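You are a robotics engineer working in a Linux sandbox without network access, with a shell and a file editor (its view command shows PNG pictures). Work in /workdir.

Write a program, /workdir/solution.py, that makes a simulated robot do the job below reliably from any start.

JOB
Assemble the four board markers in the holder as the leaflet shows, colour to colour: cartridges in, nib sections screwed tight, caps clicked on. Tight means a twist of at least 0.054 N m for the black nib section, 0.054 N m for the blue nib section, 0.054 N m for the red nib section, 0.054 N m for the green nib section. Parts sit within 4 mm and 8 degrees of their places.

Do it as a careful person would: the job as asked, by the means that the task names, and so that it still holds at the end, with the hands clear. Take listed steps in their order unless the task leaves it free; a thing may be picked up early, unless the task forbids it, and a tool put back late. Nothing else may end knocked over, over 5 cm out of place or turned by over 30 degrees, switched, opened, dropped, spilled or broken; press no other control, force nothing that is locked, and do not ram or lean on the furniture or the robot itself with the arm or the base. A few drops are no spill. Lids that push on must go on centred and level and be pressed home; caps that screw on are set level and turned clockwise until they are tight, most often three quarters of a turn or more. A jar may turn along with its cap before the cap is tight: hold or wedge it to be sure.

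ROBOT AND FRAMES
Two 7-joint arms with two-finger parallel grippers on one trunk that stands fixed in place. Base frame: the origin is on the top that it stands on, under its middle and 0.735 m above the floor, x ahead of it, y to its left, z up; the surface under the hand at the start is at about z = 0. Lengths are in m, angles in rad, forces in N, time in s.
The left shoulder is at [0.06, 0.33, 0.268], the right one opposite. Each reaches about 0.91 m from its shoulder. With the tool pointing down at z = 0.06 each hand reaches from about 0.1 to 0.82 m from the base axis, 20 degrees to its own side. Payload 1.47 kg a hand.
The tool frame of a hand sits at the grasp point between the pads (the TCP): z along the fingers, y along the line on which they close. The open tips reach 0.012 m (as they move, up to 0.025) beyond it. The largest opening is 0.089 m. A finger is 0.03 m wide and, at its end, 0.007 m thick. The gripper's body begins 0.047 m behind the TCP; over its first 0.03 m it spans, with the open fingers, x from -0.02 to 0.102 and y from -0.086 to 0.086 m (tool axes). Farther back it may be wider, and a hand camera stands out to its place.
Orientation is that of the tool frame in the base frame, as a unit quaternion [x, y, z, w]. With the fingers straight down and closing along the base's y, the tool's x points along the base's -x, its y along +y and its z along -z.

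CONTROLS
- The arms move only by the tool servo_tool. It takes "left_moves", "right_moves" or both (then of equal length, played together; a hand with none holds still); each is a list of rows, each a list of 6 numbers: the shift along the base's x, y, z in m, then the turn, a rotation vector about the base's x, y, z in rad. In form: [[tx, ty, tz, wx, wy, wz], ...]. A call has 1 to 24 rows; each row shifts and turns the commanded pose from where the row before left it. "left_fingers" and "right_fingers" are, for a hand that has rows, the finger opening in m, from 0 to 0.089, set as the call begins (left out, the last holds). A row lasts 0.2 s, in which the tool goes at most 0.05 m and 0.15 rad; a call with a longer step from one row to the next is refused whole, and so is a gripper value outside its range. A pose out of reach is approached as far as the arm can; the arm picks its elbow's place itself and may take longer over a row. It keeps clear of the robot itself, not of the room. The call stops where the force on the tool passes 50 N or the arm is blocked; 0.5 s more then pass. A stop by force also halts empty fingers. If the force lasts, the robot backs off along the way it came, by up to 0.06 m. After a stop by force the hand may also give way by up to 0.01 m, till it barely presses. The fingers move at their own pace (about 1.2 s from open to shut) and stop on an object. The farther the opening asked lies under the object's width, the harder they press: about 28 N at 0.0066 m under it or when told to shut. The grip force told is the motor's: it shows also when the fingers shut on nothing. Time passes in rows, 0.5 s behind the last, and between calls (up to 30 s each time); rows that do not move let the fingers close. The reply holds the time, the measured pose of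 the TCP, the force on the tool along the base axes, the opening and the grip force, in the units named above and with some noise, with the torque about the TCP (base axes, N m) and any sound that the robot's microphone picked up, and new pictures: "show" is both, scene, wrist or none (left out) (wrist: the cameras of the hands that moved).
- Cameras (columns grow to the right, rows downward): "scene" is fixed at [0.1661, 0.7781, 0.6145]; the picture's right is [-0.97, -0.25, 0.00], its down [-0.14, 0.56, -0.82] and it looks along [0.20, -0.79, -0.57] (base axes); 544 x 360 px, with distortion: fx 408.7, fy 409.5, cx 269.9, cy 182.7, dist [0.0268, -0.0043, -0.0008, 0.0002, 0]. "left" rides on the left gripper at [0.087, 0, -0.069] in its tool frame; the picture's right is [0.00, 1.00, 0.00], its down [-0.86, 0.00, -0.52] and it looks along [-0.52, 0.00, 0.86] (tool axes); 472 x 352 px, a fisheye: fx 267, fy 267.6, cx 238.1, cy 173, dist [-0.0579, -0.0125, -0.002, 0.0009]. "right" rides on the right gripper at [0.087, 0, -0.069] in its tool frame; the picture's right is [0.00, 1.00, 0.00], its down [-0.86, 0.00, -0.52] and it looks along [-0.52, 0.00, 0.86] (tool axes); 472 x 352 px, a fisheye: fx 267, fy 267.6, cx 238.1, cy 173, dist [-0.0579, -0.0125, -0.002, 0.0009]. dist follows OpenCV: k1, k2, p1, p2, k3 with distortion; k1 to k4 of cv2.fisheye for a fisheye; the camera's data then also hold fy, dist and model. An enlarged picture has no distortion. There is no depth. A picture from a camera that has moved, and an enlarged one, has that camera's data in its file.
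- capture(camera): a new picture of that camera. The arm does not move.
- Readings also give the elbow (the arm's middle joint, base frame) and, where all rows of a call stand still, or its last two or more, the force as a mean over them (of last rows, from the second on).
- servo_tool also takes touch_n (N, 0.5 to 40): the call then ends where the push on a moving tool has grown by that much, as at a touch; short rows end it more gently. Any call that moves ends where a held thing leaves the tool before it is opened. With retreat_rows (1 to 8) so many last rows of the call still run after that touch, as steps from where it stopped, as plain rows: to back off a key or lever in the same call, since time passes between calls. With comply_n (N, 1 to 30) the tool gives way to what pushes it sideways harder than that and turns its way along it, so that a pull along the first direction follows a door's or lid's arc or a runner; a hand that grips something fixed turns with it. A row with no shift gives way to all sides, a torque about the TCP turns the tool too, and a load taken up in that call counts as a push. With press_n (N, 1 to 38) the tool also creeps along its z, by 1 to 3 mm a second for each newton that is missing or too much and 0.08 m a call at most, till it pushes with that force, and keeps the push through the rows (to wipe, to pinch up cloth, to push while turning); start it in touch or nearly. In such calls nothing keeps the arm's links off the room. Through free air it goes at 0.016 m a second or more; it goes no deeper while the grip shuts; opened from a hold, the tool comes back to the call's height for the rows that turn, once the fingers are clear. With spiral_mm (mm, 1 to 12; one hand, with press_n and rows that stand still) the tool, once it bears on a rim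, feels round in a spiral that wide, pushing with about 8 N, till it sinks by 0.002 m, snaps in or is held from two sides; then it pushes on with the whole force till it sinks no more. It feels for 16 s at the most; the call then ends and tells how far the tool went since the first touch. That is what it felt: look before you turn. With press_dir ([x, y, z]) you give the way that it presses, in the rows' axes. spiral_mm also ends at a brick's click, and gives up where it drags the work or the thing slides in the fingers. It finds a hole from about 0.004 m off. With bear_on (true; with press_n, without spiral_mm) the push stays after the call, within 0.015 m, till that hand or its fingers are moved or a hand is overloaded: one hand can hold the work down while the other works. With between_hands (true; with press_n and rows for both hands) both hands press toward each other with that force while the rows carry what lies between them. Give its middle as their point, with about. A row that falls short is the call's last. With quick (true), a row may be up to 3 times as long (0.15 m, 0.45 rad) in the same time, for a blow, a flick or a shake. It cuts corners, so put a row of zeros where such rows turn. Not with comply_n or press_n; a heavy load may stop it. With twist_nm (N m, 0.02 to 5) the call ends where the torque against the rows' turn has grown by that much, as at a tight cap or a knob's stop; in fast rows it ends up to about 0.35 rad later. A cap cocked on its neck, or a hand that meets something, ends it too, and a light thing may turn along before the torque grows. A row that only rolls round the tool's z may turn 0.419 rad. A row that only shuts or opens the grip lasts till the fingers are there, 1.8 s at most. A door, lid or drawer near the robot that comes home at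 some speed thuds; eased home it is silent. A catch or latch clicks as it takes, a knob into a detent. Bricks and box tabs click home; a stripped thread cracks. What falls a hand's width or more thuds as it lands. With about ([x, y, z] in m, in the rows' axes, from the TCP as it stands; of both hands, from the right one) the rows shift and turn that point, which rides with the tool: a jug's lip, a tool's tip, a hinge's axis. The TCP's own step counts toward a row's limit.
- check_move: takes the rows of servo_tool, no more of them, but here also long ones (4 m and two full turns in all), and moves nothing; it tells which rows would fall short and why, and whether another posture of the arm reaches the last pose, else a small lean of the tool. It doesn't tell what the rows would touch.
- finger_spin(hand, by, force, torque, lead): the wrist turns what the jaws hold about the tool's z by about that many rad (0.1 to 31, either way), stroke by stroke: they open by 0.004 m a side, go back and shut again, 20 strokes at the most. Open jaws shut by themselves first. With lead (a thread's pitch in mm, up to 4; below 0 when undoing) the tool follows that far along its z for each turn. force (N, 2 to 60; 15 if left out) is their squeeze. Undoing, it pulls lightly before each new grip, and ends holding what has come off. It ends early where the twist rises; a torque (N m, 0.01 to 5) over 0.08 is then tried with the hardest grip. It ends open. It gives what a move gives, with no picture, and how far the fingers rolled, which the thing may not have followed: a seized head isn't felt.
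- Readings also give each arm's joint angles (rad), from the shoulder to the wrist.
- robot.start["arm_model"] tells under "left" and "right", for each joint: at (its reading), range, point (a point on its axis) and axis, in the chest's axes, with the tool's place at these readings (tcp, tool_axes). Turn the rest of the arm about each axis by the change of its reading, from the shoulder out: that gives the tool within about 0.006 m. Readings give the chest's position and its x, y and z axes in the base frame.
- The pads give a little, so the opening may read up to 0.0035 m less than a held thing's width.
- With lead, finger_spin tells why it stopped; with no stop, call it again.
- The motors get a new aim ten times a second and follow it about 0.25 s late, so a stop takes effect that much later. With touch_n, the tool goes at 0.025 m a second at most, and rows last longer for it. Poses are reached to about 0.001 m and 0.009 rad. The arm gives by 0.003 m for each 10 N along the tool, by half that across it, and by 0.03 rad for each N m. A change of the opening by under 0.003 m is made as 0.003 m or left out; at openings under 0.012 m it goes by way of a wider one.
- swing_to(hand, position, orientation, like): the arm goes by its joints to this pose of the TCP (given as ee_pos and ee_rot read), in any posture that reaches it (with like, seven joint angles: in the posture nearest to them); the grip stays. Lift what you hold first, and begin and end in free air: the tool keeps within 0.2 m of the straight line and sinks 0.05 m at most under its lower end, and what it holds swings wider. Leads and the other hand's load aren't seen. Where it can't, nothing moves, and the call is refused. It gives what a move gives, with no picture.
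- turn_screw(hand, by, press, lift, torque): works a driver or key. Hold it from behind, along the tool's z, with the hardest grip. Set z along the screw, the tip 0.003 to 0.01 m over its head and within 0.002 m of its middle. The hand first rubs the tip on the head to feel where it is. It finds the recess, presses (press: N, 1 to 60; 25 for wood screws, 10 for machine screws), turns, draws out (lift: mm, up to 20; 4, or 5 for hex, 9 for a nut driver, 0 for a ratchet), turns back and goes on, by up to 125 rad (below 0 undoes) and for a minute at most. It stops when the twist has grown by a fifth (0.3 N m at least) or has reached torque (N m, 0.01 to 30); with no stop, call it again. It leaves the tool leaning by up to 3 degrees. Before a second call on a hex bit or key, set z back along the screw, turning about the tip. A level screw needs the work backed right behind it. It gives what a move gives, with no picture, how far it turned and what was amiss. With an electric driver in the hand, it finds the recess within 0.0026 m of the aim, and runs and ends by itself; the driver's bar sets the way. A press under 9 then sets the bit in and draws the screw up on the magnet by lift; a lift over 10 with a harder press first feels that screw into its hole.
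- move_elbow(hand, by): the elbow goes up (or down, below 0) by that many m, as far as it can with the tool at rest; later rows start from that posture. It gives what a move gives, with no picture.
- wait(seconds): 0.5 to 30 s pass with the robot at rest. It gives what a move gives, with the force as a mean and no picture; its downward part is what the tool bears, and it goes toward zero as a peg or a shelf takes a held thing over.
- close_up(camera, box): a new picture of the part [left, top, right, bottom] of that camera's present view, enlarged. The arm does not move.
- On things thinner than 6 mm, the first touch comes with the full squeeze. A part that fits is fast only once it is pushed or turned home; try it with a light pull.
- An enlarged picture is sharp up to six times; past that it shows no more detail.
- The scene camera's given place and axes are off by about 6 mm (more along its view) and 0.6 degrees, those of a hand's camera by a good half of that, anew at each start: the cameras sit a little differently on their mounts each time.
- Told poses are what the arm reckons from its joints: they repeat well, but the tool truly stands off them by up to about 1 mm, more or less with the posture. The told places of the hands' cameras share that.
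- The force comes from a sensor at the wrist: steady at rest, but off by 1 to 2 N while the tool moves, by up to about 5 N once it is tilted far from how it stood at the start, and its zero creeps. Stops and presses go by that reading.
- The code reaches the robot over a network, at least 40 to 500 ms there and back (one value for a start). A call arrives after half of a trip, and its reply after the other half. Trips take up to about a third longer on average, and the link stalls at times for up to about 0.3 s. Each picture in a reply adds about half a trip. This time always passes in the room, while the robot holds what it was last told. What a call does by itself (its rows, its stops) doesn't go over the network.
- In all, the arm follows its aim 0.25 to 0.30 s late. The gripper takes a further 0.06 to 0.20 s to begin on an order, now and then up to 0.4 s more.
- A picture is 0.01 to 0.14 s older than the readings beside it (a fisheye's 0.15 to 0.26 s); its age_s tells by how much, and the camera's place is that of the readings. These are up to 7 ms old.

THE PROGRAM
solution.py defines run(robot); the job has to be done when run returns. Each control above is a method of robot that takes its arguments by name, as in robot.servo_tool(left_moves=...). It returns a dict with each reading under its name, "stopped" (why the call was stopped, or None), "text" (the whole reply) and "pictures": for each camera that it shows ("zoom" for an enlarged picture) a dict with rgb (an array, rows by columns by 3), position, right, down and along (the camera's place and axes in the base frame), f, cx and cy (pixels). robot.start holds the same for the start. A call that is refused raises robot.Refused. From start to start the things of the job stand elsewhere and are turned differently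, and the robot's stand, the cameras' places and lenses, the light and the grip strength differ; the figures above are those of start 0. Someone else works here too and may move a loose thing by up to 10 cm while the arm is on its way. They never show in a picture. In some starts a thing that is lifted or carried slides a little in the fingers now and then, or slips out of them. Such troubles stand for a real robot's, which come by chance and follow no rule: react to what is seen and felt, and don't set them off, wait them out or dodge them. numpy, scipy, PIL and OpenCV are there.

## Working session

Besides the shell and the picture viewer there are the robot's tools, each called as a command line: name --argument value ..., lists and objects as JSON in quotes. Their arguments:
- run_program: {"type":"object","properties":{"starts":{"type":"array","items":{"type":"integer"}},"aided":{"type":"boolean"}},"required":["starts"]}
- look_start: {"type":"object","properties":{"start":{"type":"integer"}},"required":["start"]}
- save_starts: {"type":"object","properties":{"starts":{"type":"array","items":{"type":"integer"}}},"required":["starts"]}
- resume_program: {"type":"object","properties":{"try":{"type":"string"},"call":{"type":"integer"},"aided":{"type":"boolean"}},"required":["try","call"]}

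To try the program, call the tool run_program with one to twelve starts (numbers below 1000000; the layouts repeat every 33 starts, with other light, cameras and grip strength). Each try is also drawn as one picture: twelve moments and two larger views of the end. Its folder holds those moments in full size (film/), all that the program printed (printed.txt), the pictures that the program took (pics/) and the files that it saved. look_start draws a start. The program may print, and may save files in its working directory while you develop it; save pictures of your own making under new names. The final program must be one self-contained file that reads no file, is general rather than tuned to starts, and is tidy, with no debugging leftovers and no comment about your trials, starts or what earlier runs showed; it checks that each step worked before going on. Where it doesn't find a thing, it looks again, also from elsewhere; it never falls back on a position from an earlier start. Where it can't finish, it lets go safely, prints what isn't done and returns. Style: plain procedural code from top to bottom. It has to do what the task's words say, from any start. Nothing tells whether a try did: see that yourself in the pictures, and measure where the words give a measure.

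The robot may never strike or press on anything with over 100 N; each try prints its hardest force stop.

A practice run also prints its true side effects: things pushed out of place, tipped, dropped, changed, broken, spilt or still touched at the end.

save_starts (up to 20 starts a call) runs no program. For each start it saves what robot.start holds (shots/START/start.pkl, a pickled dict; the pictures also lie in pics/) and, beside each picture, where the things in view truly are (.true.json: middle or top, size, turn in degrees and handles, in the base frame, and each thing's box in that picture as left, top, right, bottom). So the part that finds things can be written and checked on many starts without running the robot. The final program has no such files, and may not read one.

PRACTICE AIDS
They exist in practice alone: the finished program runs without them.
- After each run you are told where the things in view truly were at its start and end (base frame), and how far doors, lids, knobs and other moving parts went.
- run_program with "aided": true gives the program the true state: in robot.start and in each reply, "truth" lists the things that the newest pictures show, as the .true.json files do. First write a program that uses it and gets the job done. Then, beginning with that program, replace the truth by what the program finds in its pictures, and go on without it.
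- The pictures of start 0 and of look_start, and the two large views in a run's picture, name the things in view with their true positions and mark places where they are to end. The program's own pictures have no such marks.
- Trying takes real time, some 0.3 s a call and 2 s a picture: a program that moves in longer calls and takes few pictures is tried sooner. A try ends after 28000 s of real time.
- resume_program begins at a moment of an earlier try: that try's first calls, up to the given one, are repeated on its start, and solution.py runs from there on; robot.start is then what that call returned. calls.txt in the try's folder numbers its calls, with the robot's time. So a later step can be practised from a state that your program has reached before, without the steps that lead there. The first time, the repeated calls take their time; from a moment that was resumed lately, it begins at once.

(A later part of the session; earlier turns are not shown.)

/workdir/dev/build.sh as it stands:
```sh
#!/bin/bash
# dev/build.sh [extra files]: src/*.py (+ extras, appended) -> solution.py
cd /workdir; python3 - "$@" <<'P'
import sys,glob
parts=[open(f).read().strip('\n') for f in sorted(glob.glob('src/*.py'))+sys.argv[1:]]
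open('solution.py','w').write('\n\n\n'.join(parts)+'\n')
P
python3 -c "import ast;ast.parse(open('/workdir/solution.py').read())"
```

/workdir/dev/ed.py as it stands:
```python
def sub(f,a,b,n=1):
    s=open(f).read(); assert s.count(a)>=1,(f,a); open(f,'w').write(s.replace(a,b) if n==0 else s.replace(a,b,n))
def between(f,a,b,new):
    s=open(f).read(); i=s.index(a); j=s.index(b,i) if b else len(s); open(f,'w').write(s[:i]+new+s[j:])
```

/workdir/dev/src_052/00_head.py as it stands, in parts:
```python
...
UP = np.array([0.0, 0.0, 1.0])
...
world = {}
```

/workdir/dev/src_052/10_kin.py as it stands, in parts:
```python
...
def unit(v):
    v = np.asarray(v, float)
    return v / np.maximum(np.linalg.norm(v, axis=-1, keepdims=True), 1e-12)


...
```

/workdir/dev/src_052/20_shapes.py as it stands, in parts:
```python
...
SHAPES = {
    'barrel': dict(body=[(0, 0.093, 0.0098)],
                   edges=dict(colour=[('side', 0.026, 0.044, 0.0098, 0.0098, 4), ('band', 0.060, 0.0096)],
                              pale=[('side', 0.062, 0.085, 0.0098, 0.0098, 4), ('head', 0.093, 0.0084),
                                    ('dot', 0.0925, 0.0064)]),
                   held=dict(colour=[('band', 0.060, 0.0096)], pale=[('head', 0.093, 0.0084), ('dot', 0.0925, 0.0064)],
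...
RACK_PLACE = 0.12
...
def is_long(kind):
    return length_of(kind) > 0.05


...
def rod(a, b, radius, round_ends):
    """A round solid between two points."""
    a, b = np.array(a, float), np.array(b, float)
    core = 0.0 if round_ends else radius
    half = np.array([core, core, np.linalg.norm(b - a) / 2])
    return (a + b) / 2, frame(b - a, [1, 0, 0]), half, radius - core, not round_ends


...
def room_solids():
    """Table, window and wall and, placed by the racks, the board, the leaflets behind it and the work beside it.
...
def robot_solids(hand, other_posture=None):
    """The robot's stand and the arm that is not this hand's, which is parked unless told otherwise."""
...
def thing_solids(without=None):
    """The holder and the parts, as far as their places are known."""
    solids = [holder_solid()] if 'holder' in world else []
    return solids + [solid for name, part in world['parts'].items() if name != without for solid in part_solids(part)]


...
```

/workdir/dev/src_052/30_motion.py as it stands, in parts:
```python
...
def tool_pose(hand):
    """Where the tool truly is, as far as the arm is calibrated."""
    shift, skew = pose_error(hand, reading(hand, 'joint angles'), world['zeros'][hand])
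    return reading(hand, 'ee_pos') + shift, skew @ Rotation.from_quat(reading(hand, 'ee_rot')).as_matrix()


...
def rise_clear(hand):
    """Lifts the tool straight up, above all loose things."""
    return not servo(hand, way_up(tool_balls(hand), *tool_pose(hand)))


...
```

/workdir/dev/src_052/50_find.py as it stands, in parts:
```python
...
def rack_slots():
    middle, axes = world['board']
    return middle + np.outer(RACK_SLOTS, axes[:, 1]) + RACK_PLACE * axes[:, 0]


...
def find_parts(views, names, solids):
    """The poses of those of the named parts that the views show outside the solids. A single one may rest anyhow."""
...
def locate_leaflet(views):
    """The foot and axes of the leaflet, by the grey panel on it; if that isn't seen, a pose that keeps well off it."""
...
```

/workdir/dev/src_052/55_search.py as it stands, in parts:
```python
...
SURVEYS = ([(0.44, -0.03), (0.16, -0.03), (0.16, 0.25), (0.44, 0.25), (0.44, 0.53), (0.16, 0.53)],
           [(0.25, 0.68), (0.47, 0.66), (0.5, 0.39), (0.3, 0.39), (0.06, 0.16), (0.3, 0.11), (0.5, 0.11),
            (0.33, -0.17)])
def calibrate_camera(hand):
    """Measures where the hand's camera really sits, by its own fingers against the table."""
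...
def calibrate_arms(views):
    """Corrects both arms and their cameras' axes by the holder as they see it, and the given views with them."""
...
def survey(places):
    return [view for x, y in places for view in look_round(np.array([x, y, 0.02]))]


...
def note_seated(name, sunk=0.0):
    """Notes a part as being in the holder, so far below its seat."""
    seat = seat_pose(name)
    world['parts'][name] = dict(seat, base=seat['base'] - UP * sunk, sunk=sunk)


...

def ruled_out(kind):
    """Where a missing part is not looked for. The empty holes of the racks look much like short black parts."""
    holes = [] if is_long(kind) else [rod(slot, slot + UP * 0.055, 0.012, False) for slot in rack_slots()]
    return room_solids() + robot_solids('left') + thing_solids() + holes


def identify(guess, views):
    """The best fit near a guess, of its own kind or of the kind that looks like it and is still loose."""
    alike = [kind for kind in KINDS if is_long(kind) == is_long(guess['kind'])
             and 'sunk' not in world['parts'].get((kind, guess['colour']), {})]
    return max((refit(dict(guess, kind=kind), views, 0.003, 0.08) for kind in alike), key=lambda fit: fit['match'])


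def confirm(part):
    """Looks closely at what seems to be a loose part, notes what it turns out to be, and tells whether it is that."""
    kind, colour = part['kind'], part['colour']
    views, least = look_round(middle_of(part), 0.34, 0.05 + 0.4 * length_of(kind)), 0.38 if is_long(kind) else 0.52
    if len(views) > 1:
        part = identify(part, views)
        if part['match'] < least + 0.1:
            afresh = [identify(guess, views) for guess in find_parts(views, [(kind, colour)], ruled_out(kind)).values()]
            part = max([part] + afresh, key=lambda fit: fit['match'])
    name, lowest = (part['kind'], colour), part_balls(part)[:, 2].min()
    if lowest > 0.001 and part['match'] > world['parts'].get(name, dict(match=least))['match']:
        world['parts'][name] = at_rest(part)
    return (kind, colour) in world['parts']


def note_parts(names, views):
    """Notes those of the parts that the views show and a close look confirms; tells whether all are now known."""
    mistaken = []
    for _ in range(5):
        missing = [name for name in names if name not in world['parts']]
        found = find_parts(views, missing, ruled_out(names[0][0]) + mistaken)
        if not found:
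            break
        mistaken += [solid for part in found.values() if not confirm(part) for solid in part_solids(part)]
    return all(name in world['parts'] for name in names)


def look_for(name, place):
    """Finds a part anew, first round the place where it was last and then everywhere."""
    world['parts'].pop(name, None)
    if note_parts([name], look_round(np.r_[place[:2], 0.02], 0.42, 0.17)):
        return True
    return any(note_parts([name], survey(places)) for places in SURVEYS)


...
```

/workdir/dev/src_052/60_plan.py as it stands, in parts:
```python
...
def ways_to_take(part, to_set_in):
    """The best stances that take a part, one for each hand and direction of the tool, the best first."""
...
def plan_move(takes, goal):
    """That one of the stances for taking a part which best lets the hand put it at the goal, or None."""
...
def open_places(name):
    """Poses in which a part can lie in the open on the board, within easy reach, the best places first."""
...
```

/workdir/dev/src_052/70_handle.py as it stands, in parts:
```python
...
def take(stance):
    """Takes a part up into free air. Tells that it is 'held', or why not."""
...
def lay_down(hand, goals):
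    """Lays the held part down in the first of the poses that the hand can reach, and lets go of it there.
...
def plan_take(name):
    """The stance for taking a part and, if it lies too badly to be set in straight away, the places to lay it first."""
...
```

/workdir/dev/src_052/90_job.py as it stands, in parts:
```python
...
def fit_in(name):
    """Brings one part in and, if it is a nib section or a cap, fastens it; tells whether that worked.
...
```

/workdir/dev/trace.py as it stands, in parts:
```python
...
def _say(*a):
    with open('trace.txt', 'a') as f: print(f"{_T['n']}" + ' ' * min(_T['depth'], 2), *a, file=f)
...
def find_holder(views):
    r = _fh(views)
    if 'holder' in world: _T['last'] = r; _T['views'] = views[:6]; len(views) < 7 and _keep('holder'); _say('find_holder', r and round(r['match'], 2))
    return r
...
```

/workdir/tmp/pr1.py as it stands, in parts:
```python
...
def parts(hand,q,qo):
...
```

```bash
cd /workdir; python3 - <<'P'
exec(open('dev/ed.py').read())
between('src/55_search.py','def ruled_out','def identify','''def ruled_out(kind, colour):
    """Where a missing part is not looked for. The empty holes of the racks look much like short black parts."""
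    like_hole = colour == 'black' and not is_long(kind)
    holes = [rod(slot, slot + UP * 0.055, 0.012, False) for slot in rack_slots()] if like_hole else []
    return room_solids() + robot_solids('left') + thing_solids() + holes


''')
sub('src/55_search.py','''            afresh = [identify(guess, views) for guess in find_parts(views, [(kind, colour)], ruled_out(kind)).values()]
            part = max([part] + afresh, key=lambda fit: fit['match'])''','''            afresh = find_parts(views, [(kind, colour)], ruled_out(kind, colour)).values()
            part = max([part] + [identify(guess, views) for guess in afresh], key=lambda fit: fit['match'])''')
sub('src/55_search.py',"ruled_out(names[0][0]) + mistaken","ruled_out(*names[0]) + mistaken")
P
grep -n "ruled_out\|\.start\b" src/*.py | cut -c1-160; sed -n 1362,1372p runs/055_start141/calls.txt | tr '\n' ';'
cat > tmp/res141.py <<'P'
def read_lens(hand, _r=read_lens):
    world['robot'].start = dict(world['robot'].start, pictures={hand: world['robot'].r.capture(camera=hand)['pictures'][hand]})
    return _r(hand)
def assemble(steps):
    world['board'] = (np.array([0.437 - RACK_PLACE, 0.115, 0]), np.eye(3)); world['leaflet'] = (world['board'][0] + [0.141, 0, 0], np.eye(3))
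    calibrate_camera('right'); calibrate_camera('left')
    views = survey(SURVEYS[0]); world['holder'] = find_holder(views); calibrate_arms(views); world['leaflet'] = locate_leaflet(views)
    for n in steps[:14]: note_seated(n, SHAPES[n[0]]['home'])
    del steps[:14], views
    look_for(('cap', 'red'), np.array([.35, .22, 0]))
    while steps and fit_in(steps[0]): steps.pop(0)
P
dev/build.sh dev/trace.py tmp/res141.py
```

```text
src/40_look.py:4:    picture = world['robot'].start['pictures'][hand]
src/55_search.py:67:def ruled_out(kind, colour):
src/55_search.py:88:            afresh = find_parts(views, [(kind, colour)], ruled_out(kind, colour)).values()
src/55_search.py:101:        found = find_parts(views, missing, ruled_out(*names[0]) + mistaken)
src/90_job.py:49:    world.update(robot=robot, reading=robot.start, heard='', leeway=0, parts={}, held=dict.fromkeys(HANDS),
1362 2206.0 s servo_tool;1363 2207.7 s swing_to;1364 2208.4 s swing_to;1365 2209.3 s servo_tool;1366 2210.8 s swing_to;1367 2212.8 s swing_to;1368 2214.2 s swing_to;1369 2215.5 s wait;1370 2215.7 s close_up;1371 2217.9 s swing_to;1372 2219.1 s wait;
```

resume_program --try "055_start141" --call 1369 --aided true

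```text
start 141: the program ran to its end; ended at 2764 s after 364 calls; force stops 0; side effects: none; picture: runs/056_start141/film.png
truly, at the start (base frame, m): marker holder middle [0.252, 0.11, 0.024], turned 88.0 degrees; black barrel middle [0.437, 0.215, 0.055], turned -90.0 degrees; black ink cartridge middle [0.437, 0.015, 0.06], turned -90.0 degrees; blue barrel middle [0.437, 0.315, 0.055], turned -90.0 degrees; blue ink cartridge middle [0.437, -0.085, 0.06], turned -90.0 degrees; red barrel middle [0.437, 0.165, 0.055], turned -90.0 degrees; red ink cartridge middle [0.437, 0.065, 0.06], turned -90.0 degrees; green barrel middle [0.437, 0.265, 0.055], turned -90.0 degrees; green ink cartridge middle [0.437, -0.035, 0.06], turned -90.0 degrees; black nib section middle [0.284, 0.354, 0.017], turned 125.0 degrees; black marker cap middle [0.299, -0.121, 0.019], turned -108.0 degrees; blue nib section middle [0.126, -0.019, 0.01], turned -92.0 degrees; blue marker cap middle [0.281, 0.257, 0.019], turned -179.0 degrees; red nib section middle [0.4, 0.12, 0.017], turned -13.0 degrees; red marker cap middle [0.231, 0.246, 0.019], turned 171.0 degrees; green nib section middle [0.375, 0.267, 0.017], turned 57.0 degrees
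truly, at the end (base frame, m): marker holder middle [0.253, 0.109, 0.024], turned 88.0 degrees; black barrel middle [0.251, 0.034, 0.061], turned 3.0 degrees; blue barrel middle [0.253, 0.084, 0.061], turned 37.0 degrees; red barrel middle [0.254, 0.134, 0.061], turned 164.0 degrees; green barrel middle [0.255, 0.184, 0.061], turned 55.0 degrees; black nib section middle [0.251, 0.034, 0.122], turned 170.0 degrees; black marker cap middle [0.251, 0.034, 0.136], turned -5.0 degrees; blue nib section middle [0.253, 0.084, 0.122], turned -158.0 degrees; blue marker cap middle [0.253, 0.084, 0.136], turned 43.0 degrees; red nib section middle [0.254, 0.134, 0.122], turned -166.0 degrees; red marker cap middle [0.254, 0.134, 0.136], turned -127.0 degrees; green nib section middle [0.255, 0.184, 0.122], turned -141.0 degrees; green marker cap middle [0.255, 0.184, 0.136], turned 75.0 degrees; long divider middle [0.352, -0.305, 0.022], turned 0.0 degrees; short divider middle [0.272, -0.255, 0.022], turned 0.0 degrees; short divider middle [0.407, -0.255, 0.022], turned 0.0 degrees
All four markers are assembled.
```

```bash
cd /workdir; grep -v "^[0-9]* *arm \|calibrate" runs/056_start141/trace.txt | cut -c1-170 | head -40
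```

```text
128 holder 0.69 (0.2 0.5 -0.0)
128 LOOK_FOR cap red
152  confirm red cap True 0.85->0.92 (467.5 289.0 18.4) up-0.0 err(-0.5 1.0 -0.6) tilt90
152 == cap red
152  take left b180E open+16 roll-0.0 grip4.4 cost8.0
160   see 0.45 moved (0.5 1.4 0.0) err(-0.0 2.4 -0.6) tilt90
169  LAY_DOWN
185  LOOK_FOR cap red
206   confirm red cap True 0.93->0.95 (356.5 270.0 18.4) up-0.0 err(0.5 1.0 -0.6) tilt90
206  take left b-60 open+16 roll0.0 grip2.5 cost10.0
213   see 0.96 moved (-0.1 -0.1 0.0) err(0.4 0.9 -0.6) tilt90
232  in hand 0.71/0.67 nom (-0.2 0.2 -0.4) turn 0.032 true-nom(tool)(-0.7 0.3 -0.2) tilt1
232  target 0.84 err(-0.0 1.1 -0.2) tilt0 (0.1 -0.3 0.0)
234  lower_in (-0.2 -0.0 3.6)
249   top 0.85 (0.5 -0.2 -0.8) [ 0.02  -0.013] err(0.8 0.1 -0.9) tilt0 rolls [-2.   2.1] left 
254     ! servo  heard: snap
270   top 0.85 (0.5 -0.4 -1.9) [ 0.008 -0.011] err(0.5 -0.1 0.1) tilt0 rolls [-2.   2.1] left 
271  click done
271 == cap green
271  LOOK_FOR cap green
293   confirm green cap True 0.93->0.93 (174.0 -26.6 18.4) up-0.0 
293  take left b-90 open+16 roll0.0 grip2.5 cost10.2
301   see 0.88 moved (0.2 -1.1 -0.0) 
319  in hand 0.64/0.44 nom (0.2 -0.4 -0.8) turn -0.005 None
319  target 0.42 err(0.0 -0.2 -1.4) tilt0 (0.2 -0.1 0.0)
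321  lower_in (0.1 -0.6 3.6)
337   top 0.84 (0.4 -0.7 -0.9) [-0.003 -0.01 ]  rolls [-1.9  2.2] left 
341     ! servo  heard: snap
357   top 0.84 (0.3 -0.2 -2.0) [ 0.009 -0.007]  rolls [-1.9  2.2] left 
358  click done
358 LAY_DOWN
361 LAY_DOWN
362 rss 261
362 real 1230 sim 2764.4
```

```bash
cd /workdir; python3 - <<'P'
s=open('tmp/res141.py').read()
s=s.replace("""    while steps and fit_in(steps[0]): steps.pop(0)
""","""    for n, mid, ax in ((('cap', 'red'), [.442, .215, .034], [-.78, 0, -.62]), (('cap', 'green'), [.433, .268, .037], [.3, -.3, -.9])):
        n in world['parts'] or look_for(n, np.array([.18, -.02, 0]))
        for _ in range(3):
            goal = dict(kind='cap', colour=n[1], axis=unit(np.array(ax)), base=np.array(mid) - unit(np.array(ax)) * .019)
            st = plan_move(ways_to_take(world['parts'][n], False), dict(goal, base=goal['base'] + UP * .015))
            goals = [goal]
            if not st: st, goals = plan_take(n); goals = goals or open_places(n)
            _say('PLANT', n, goals[0] is goal)
            if take(st) == 'held': lay_down(st['hand'], goals + open_places(n))
            rise_clear(st['hand']); look_for(n, tool_pose(st['hand'])[0])
            if goals[0] is goal: break
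        if not fit_in(n): break
        steps.pop(0)
""")
open('tmp/res141b.py','w').write(s)
P
dev/build.sh dev/trace.py tmp/res141b.py
```

```text
(no output)
```

resume_program --try "055_start141" --call 1369 --aided true

```text
start 141: the program ran to its end; ended at 3252 s after 652 calls; force stops 0; side effects: none; picture: runs/057_start141/film.png
truly, at the start (base frame, m): marker holder middle [0.252, 0.11, 0.024], turned 88.0 degrees; black barrel middle [0.437, 0.215, 0.055], turned -90.0 degrees; black ink cartridge middle [0.437, 0.015, 0.06], turned -90.0 degrees; blue barrel middle [0.437, 0.315, 0.055], turned -90.0 degrees; blue ink cartridge middle [0.437, -0.085, 0.06], turned -90.0 degrees; red barrel middle [0.437, 0.165, 0.055], turned -90.0 degrees; red ink cartridge middle [0.437, 0.065, 0.06], turned -90.0 degrees; green barrel middle [0.437, 0.265, 0.055], turned -90.0 degrees; green ink cartridge middle [0.437, -0.035, 0.06], turned -90.0 degrees; black nib section middle [0.284, 0.354, 0.017], turned 125.0 degrees; black marker cap middle [0.299, -0.121, 0.019], turned -108.0 degrees; blue nib section middle [0.126, -0.019, 0.01], turned -92.0 degrees; blue marker cap middle [0.281, 0.257, 0.019], turned -179.0 degrees; red nib section middle [0.4, 0.12, 0.017], turned -13.0 degrees; red marker cap middle [0.231, 0.246, 0.019], turned 171.0 degrees; green nib section middle [0.375, 0.267, 0.017], turned 57.0 degrees
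truly, at the end (base frame, m): marker holder middle [0.253, 0.109, 0.024], turned 88.0 degrees; black barrel middle [0.251, 0.034, 0.061], turned 3.0 degrees; blue barrel middle [0.253, 0.084, 0.061], turned 37.0 degrees; red barrel middle [0.254, 0.134, 0.061], turned 164.0 degrees; green barrel middle [0.255, 0.184, 0.061], turned 43.0 degrees; black nib section middle [0.251, 0.034, 0.122], turned 170.0 degrees; black marker cap middle [0.251, 0.034, 0.136], turned -5.0 degrees; blue nib section middle [0.253, 0.084, 0.122], turned -158.0 degrees; blue marker cap middle [0.253, 0.084, 0.136], turned 43.0 degrees; red nib section middle [0.254, 0.134, 0.122], turned -166.0 degrees; red marker cap middle [0.254, 0.134, 0.136], turned -150.0 degrees; green nib section middle [0.255, 0.184, 0.122], turned -152.0 degrees; green marker cap middle [0.255, 0.184, 0.136], turned 135.0 degrees; long divider middle [0.352, -0.305, 0.022], turned 0.0 degrees; short divider middle [0.272, -0.255, 0.022], turned 0.0 degrees; short divider middle [0.407, -0.255, 0.022], turned 0.0 degrees
All four markers are assembled.
```

```bash
cd /workdir; grep -v "^[0-9]* *arm \|calibrate\| top \|in hand\|target" runs/057_start141/trace.txt | cut -c1-150 | head -60
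```

```text
128 holder 0.69 (0.2 0.1 -0.2)
128 LOOK_FOR cap red
152  confirm red cap True 0.85->0.93 (467.1 288.0 18.4) up-0.0 err(-0.9 0.0 -0.6) tilt90
152 PLANT ('cap', 'red') False
152 take left b180E open+16 roll-0.0 grip4.4 cost7.9
160   see 0.45 moved (0.9 1.7 -0.0) err(-0.0 1.7 -0.6) tilt90
169 LAY_DOWN
173   REFUSED swing_to left [-0.61, -0.09, 1.29, 2.11, -0.22, 1.45, -0.32] it found no way there; nothing moved
184 LOOK_FOR cap red
205  confirm red cap True 0.93->0.94 (356.5 274.1 18.4) up-0.0 err(-0.5 0.1 -0.6) tilt90
205 PLANT ('cap', 'red') True
205 take left b-120 open+16 roll0.0 grip2.5 cost10.1
211   see 0.85 moved (0.6 -0.5 0.0) err(0.2 -0.4 -0.6) tilt90
219 LAY_DOWN
232 LOOK_FOR cap red
252  confirm red cap True 0.94->0.96 (443.3 215.1 33.0) up-0.6 err(0.3 0.1 -1.0) tilt125
252 == cap red
252  take left b-120 open+16 roll-0.0 grip2.5 cost4.1
257   see 0.95 moved (-0.6 -0.2 -0.0) err(-0.2 -0.1 -1.0) tilt125
265  LAY_DOWN
280  LOOK_FOR cap red
307   confirm red cap True 0.92->0.95 (355.9 275.8 18.4) up-0.0 err(0.9 -0.2 -0.6) tilt90
307  take left b-75 open+16 roll0.0 grip2.5 cost10.0
312   see 0.96 moved (-0.2 -0.6 0.0) err(0.7 -0.8 -0.6) tilt90
336  lower_in (-0.1 -0.4 4.1)
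355     ! servo  heard: snap
372  click done
372 LOOK_FOR cap green
394  confirm green cap True 0.93->0.95 (173.7 -27.9 18.4) up-0.0 err(-0.3 -0.9 -0.6) tilt90
394 PLANT ('cap', 'green') True
394 take left b-120 open+16 roll0.0 grip2.5 cost11.0
401   see 0.67 moved (-0.2 0.0 0.0) err(-0.6 -0.9 -0.6) tilt90
410 LAY_DOWN
421 LOOK_FOR cap green
443  confirm green cap True 0.83->0.83 (433.0 269.5 40.0) up0.9 err(-1.0 1.5 2.0) tilt155
443 == cap green
443  take left b-30 open+16 roll0.0 grip2.7 cost8.9
450   see 0.76 moved (0.9 -1.1 0.0) err(-0.1 0.4 2.0) tilt155
470     ! servo  went [-0.0002, -0.0004, -0.0001]
470  LOWER_IN FAILED (-0.0 -0.1 25.5)
471  LOOK_FOR_HOLDER (253.2 109.1 39.8)
481   find_holder 0.65
481  holder True (253.2 108.9 39.8)
489  LOWER_IN FAILED (-0.1 -0.1 37.7)
490  LOOK_FOR_HOLDER (253.2 108.9 39.8)
500   find_holder 0.65
500  holder True (253.3 108.9 39.8)
513     ! servo  went [-0.0001, -0.0078, -0.0417]
513  LOWER_IN FAILED (0.3 -8.1 -16.8)
514  LOOK_FOR_HOLDER (253.3 108.9 39.8)
524   find_holder 0.64
524  holder True (253.0 109.0 39.8)
539     ! servo  went [0.0036, -0.0004, -0.0014]
539  LOWER_IN FAILED (3.4 -0.1 23.3)
540  LOOK_FOR_HOLDER (253.0 109.0 39.8)
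550   find_holder 0.64
550  holder True (253.4 109.0 39.8)
550  LAY_DOWN
561  LOOK_FOR cap green
581   confirm green cap True 0.94->0.95 (341.5 288.8 18.4) up-0.0 err(0.5 0.8 -0.6) tilt90
```

```bash
cd /workdir; cat > solution.py <<'P'
def run(robot):
    s = robot.start
    print(s['stopped'])
    print('\n'.join(l for l in s['text'].split('\n') if not l.startswith(('right', 'chest')))[:900])
    r = robot.capture(camera='scene')
    print([(t['name'], t['centre']) for t in r['truth'] if 'red marker' in t['name']])
P
```

```text
(no output)
```

resume_program --try "055_start141" --call 1364 --aided true

```text
start 141: the program ran to its end; ended at 2206 s after 1 calls; force stops 0; side effects: none; picture: runs/058_start141/film.png
truly, at the start (base frame, m): marker holder middle [0.252, 0.11, 0.024], turned 88.0 degrees; black barrel middle [0.437, 0.215, 0.055], turned -90.0 degrees; black ink cartridge middle [0.437, 0.015, 0.06], turned -90.0 degrees; blue barrel middle [0.437, 0.315, 0.055], turned -90.0 degrees; blue ink cartridge middle [0.437, -0.085, 0.06], turned -90.0 degrees; red barrel middle [0.437, 0.165, 0.055], turned -90.0 degrees; red ink cartridge middle [0.437, 0.065, 0.06], turned -90.0 degrees; green barrel middle [0.437, 0.265, 0.055], turned -90.0 degrees; green ink cartridge middle [0.437, -0.035, 0.06], turned -90.0 degrees; black nib section middle [0.284, 0.354, 0.017], turned 125.0 degrees; black marker cap middle [0.299, -0.121, 0.019], turned -108.0 degrees; blue nib section middle [0.126, -0.019, 0.01], turned -92.0 degrees; blue marker cap middle [0.281, 0.257, 0.019], turned -179.0 degrees; red nib section middle [0.4, 0.12, 0.017], turned -13.0 degrees; red marker cap middle [0.231, 0.246, 0.019], turned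 171.0 degrees; green nib section middle [0.375, 0.267, 0.017], turned 57.0 degrees
truly, at the end (base frame, m): marker holder middle [0.253, 0.109, 0.024], turned 88.0 degrees; black barrel middle [0.251, 0.034, 0.061], turned 3.0 degrees; black ink cartridge middle [0.251, 0.034, 0.07], turned 78.0 degrees; blue barrel middle [0.253, 0.084, 0.061], turned 37.0 degrees; blue ink cartridge middle [0.253, 0.084, 0.07], turned 68.0 degrees; red barrel middle [0.254, 0.133, 0.061], turned 164.0 degrees; red ink cartridge middle [0.255, 0.133, 0.07], turned 44.0 degrees; green barrel middle [0.255, 0.184, 0.061], turned 54.0 degrees; green ink cartridge middle [0.256, 0.183, 0.07], turned -141.0 degrees; black nib section middle [0.251, 0.034, 0.122], turned 170.0 degrees; black marker cap middle [0.251, 0.034, 0.136], turned -5.0 degrees; blue nib section middle [0.253, 0.084, 0.122], turned -158.0 degrees; blue marker cap middle [0.253, 0.084, 0.136], turned 43.0 degrees; red nib section middle [0.254, 0.133, 0.122], turned -166.0 degrees; red marker cap middle [0.468, 0.288, 0.019], turned -3.0 degrees; green nib section middle [0.255, 0.184, 0.122], turned -141.0 degrees
stopped (left hand): the held thing left the tool; the commanded pose is now the measured one
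t: 2206.2
left_ee_pos: [0.3923, 0.2283, 0.3271]
left_ee_rot: [-0.22, 0.865, -0.203, -0.403]
left_ft_force: [-0.4, -1.3, 1.5]
left_wrist_torque: [0.21, -0.18, -0.12]
left_grip_width: 0.0
left_grasp_force: 22.8
left_joint angles: [-1.358, 0.831, 1.705, 1.857, 0.063, 1.784, -2.075]
left_elbow: [0.156, 0.5261, 0.4707]
heard: thud
stopped (left hand): the held thing left the tool; the commanded pose is now the measured one
[('red marker cap', [0.468, 0.288, 0.019])]
```

```bash
cd /workdir; dev/build.sh; diff solution.py dev/final_052.py | wc -l; awk 'length>120' solution.py | wc -l
```

```text
19
0
```

```bash
cd /workdir; cp solution.py dev/final_059.py; rm -rf dev/src_059; cp -r src dev/src_059; grep -c "_say\|truth\|pickle" solution.py
```

```text
0
```

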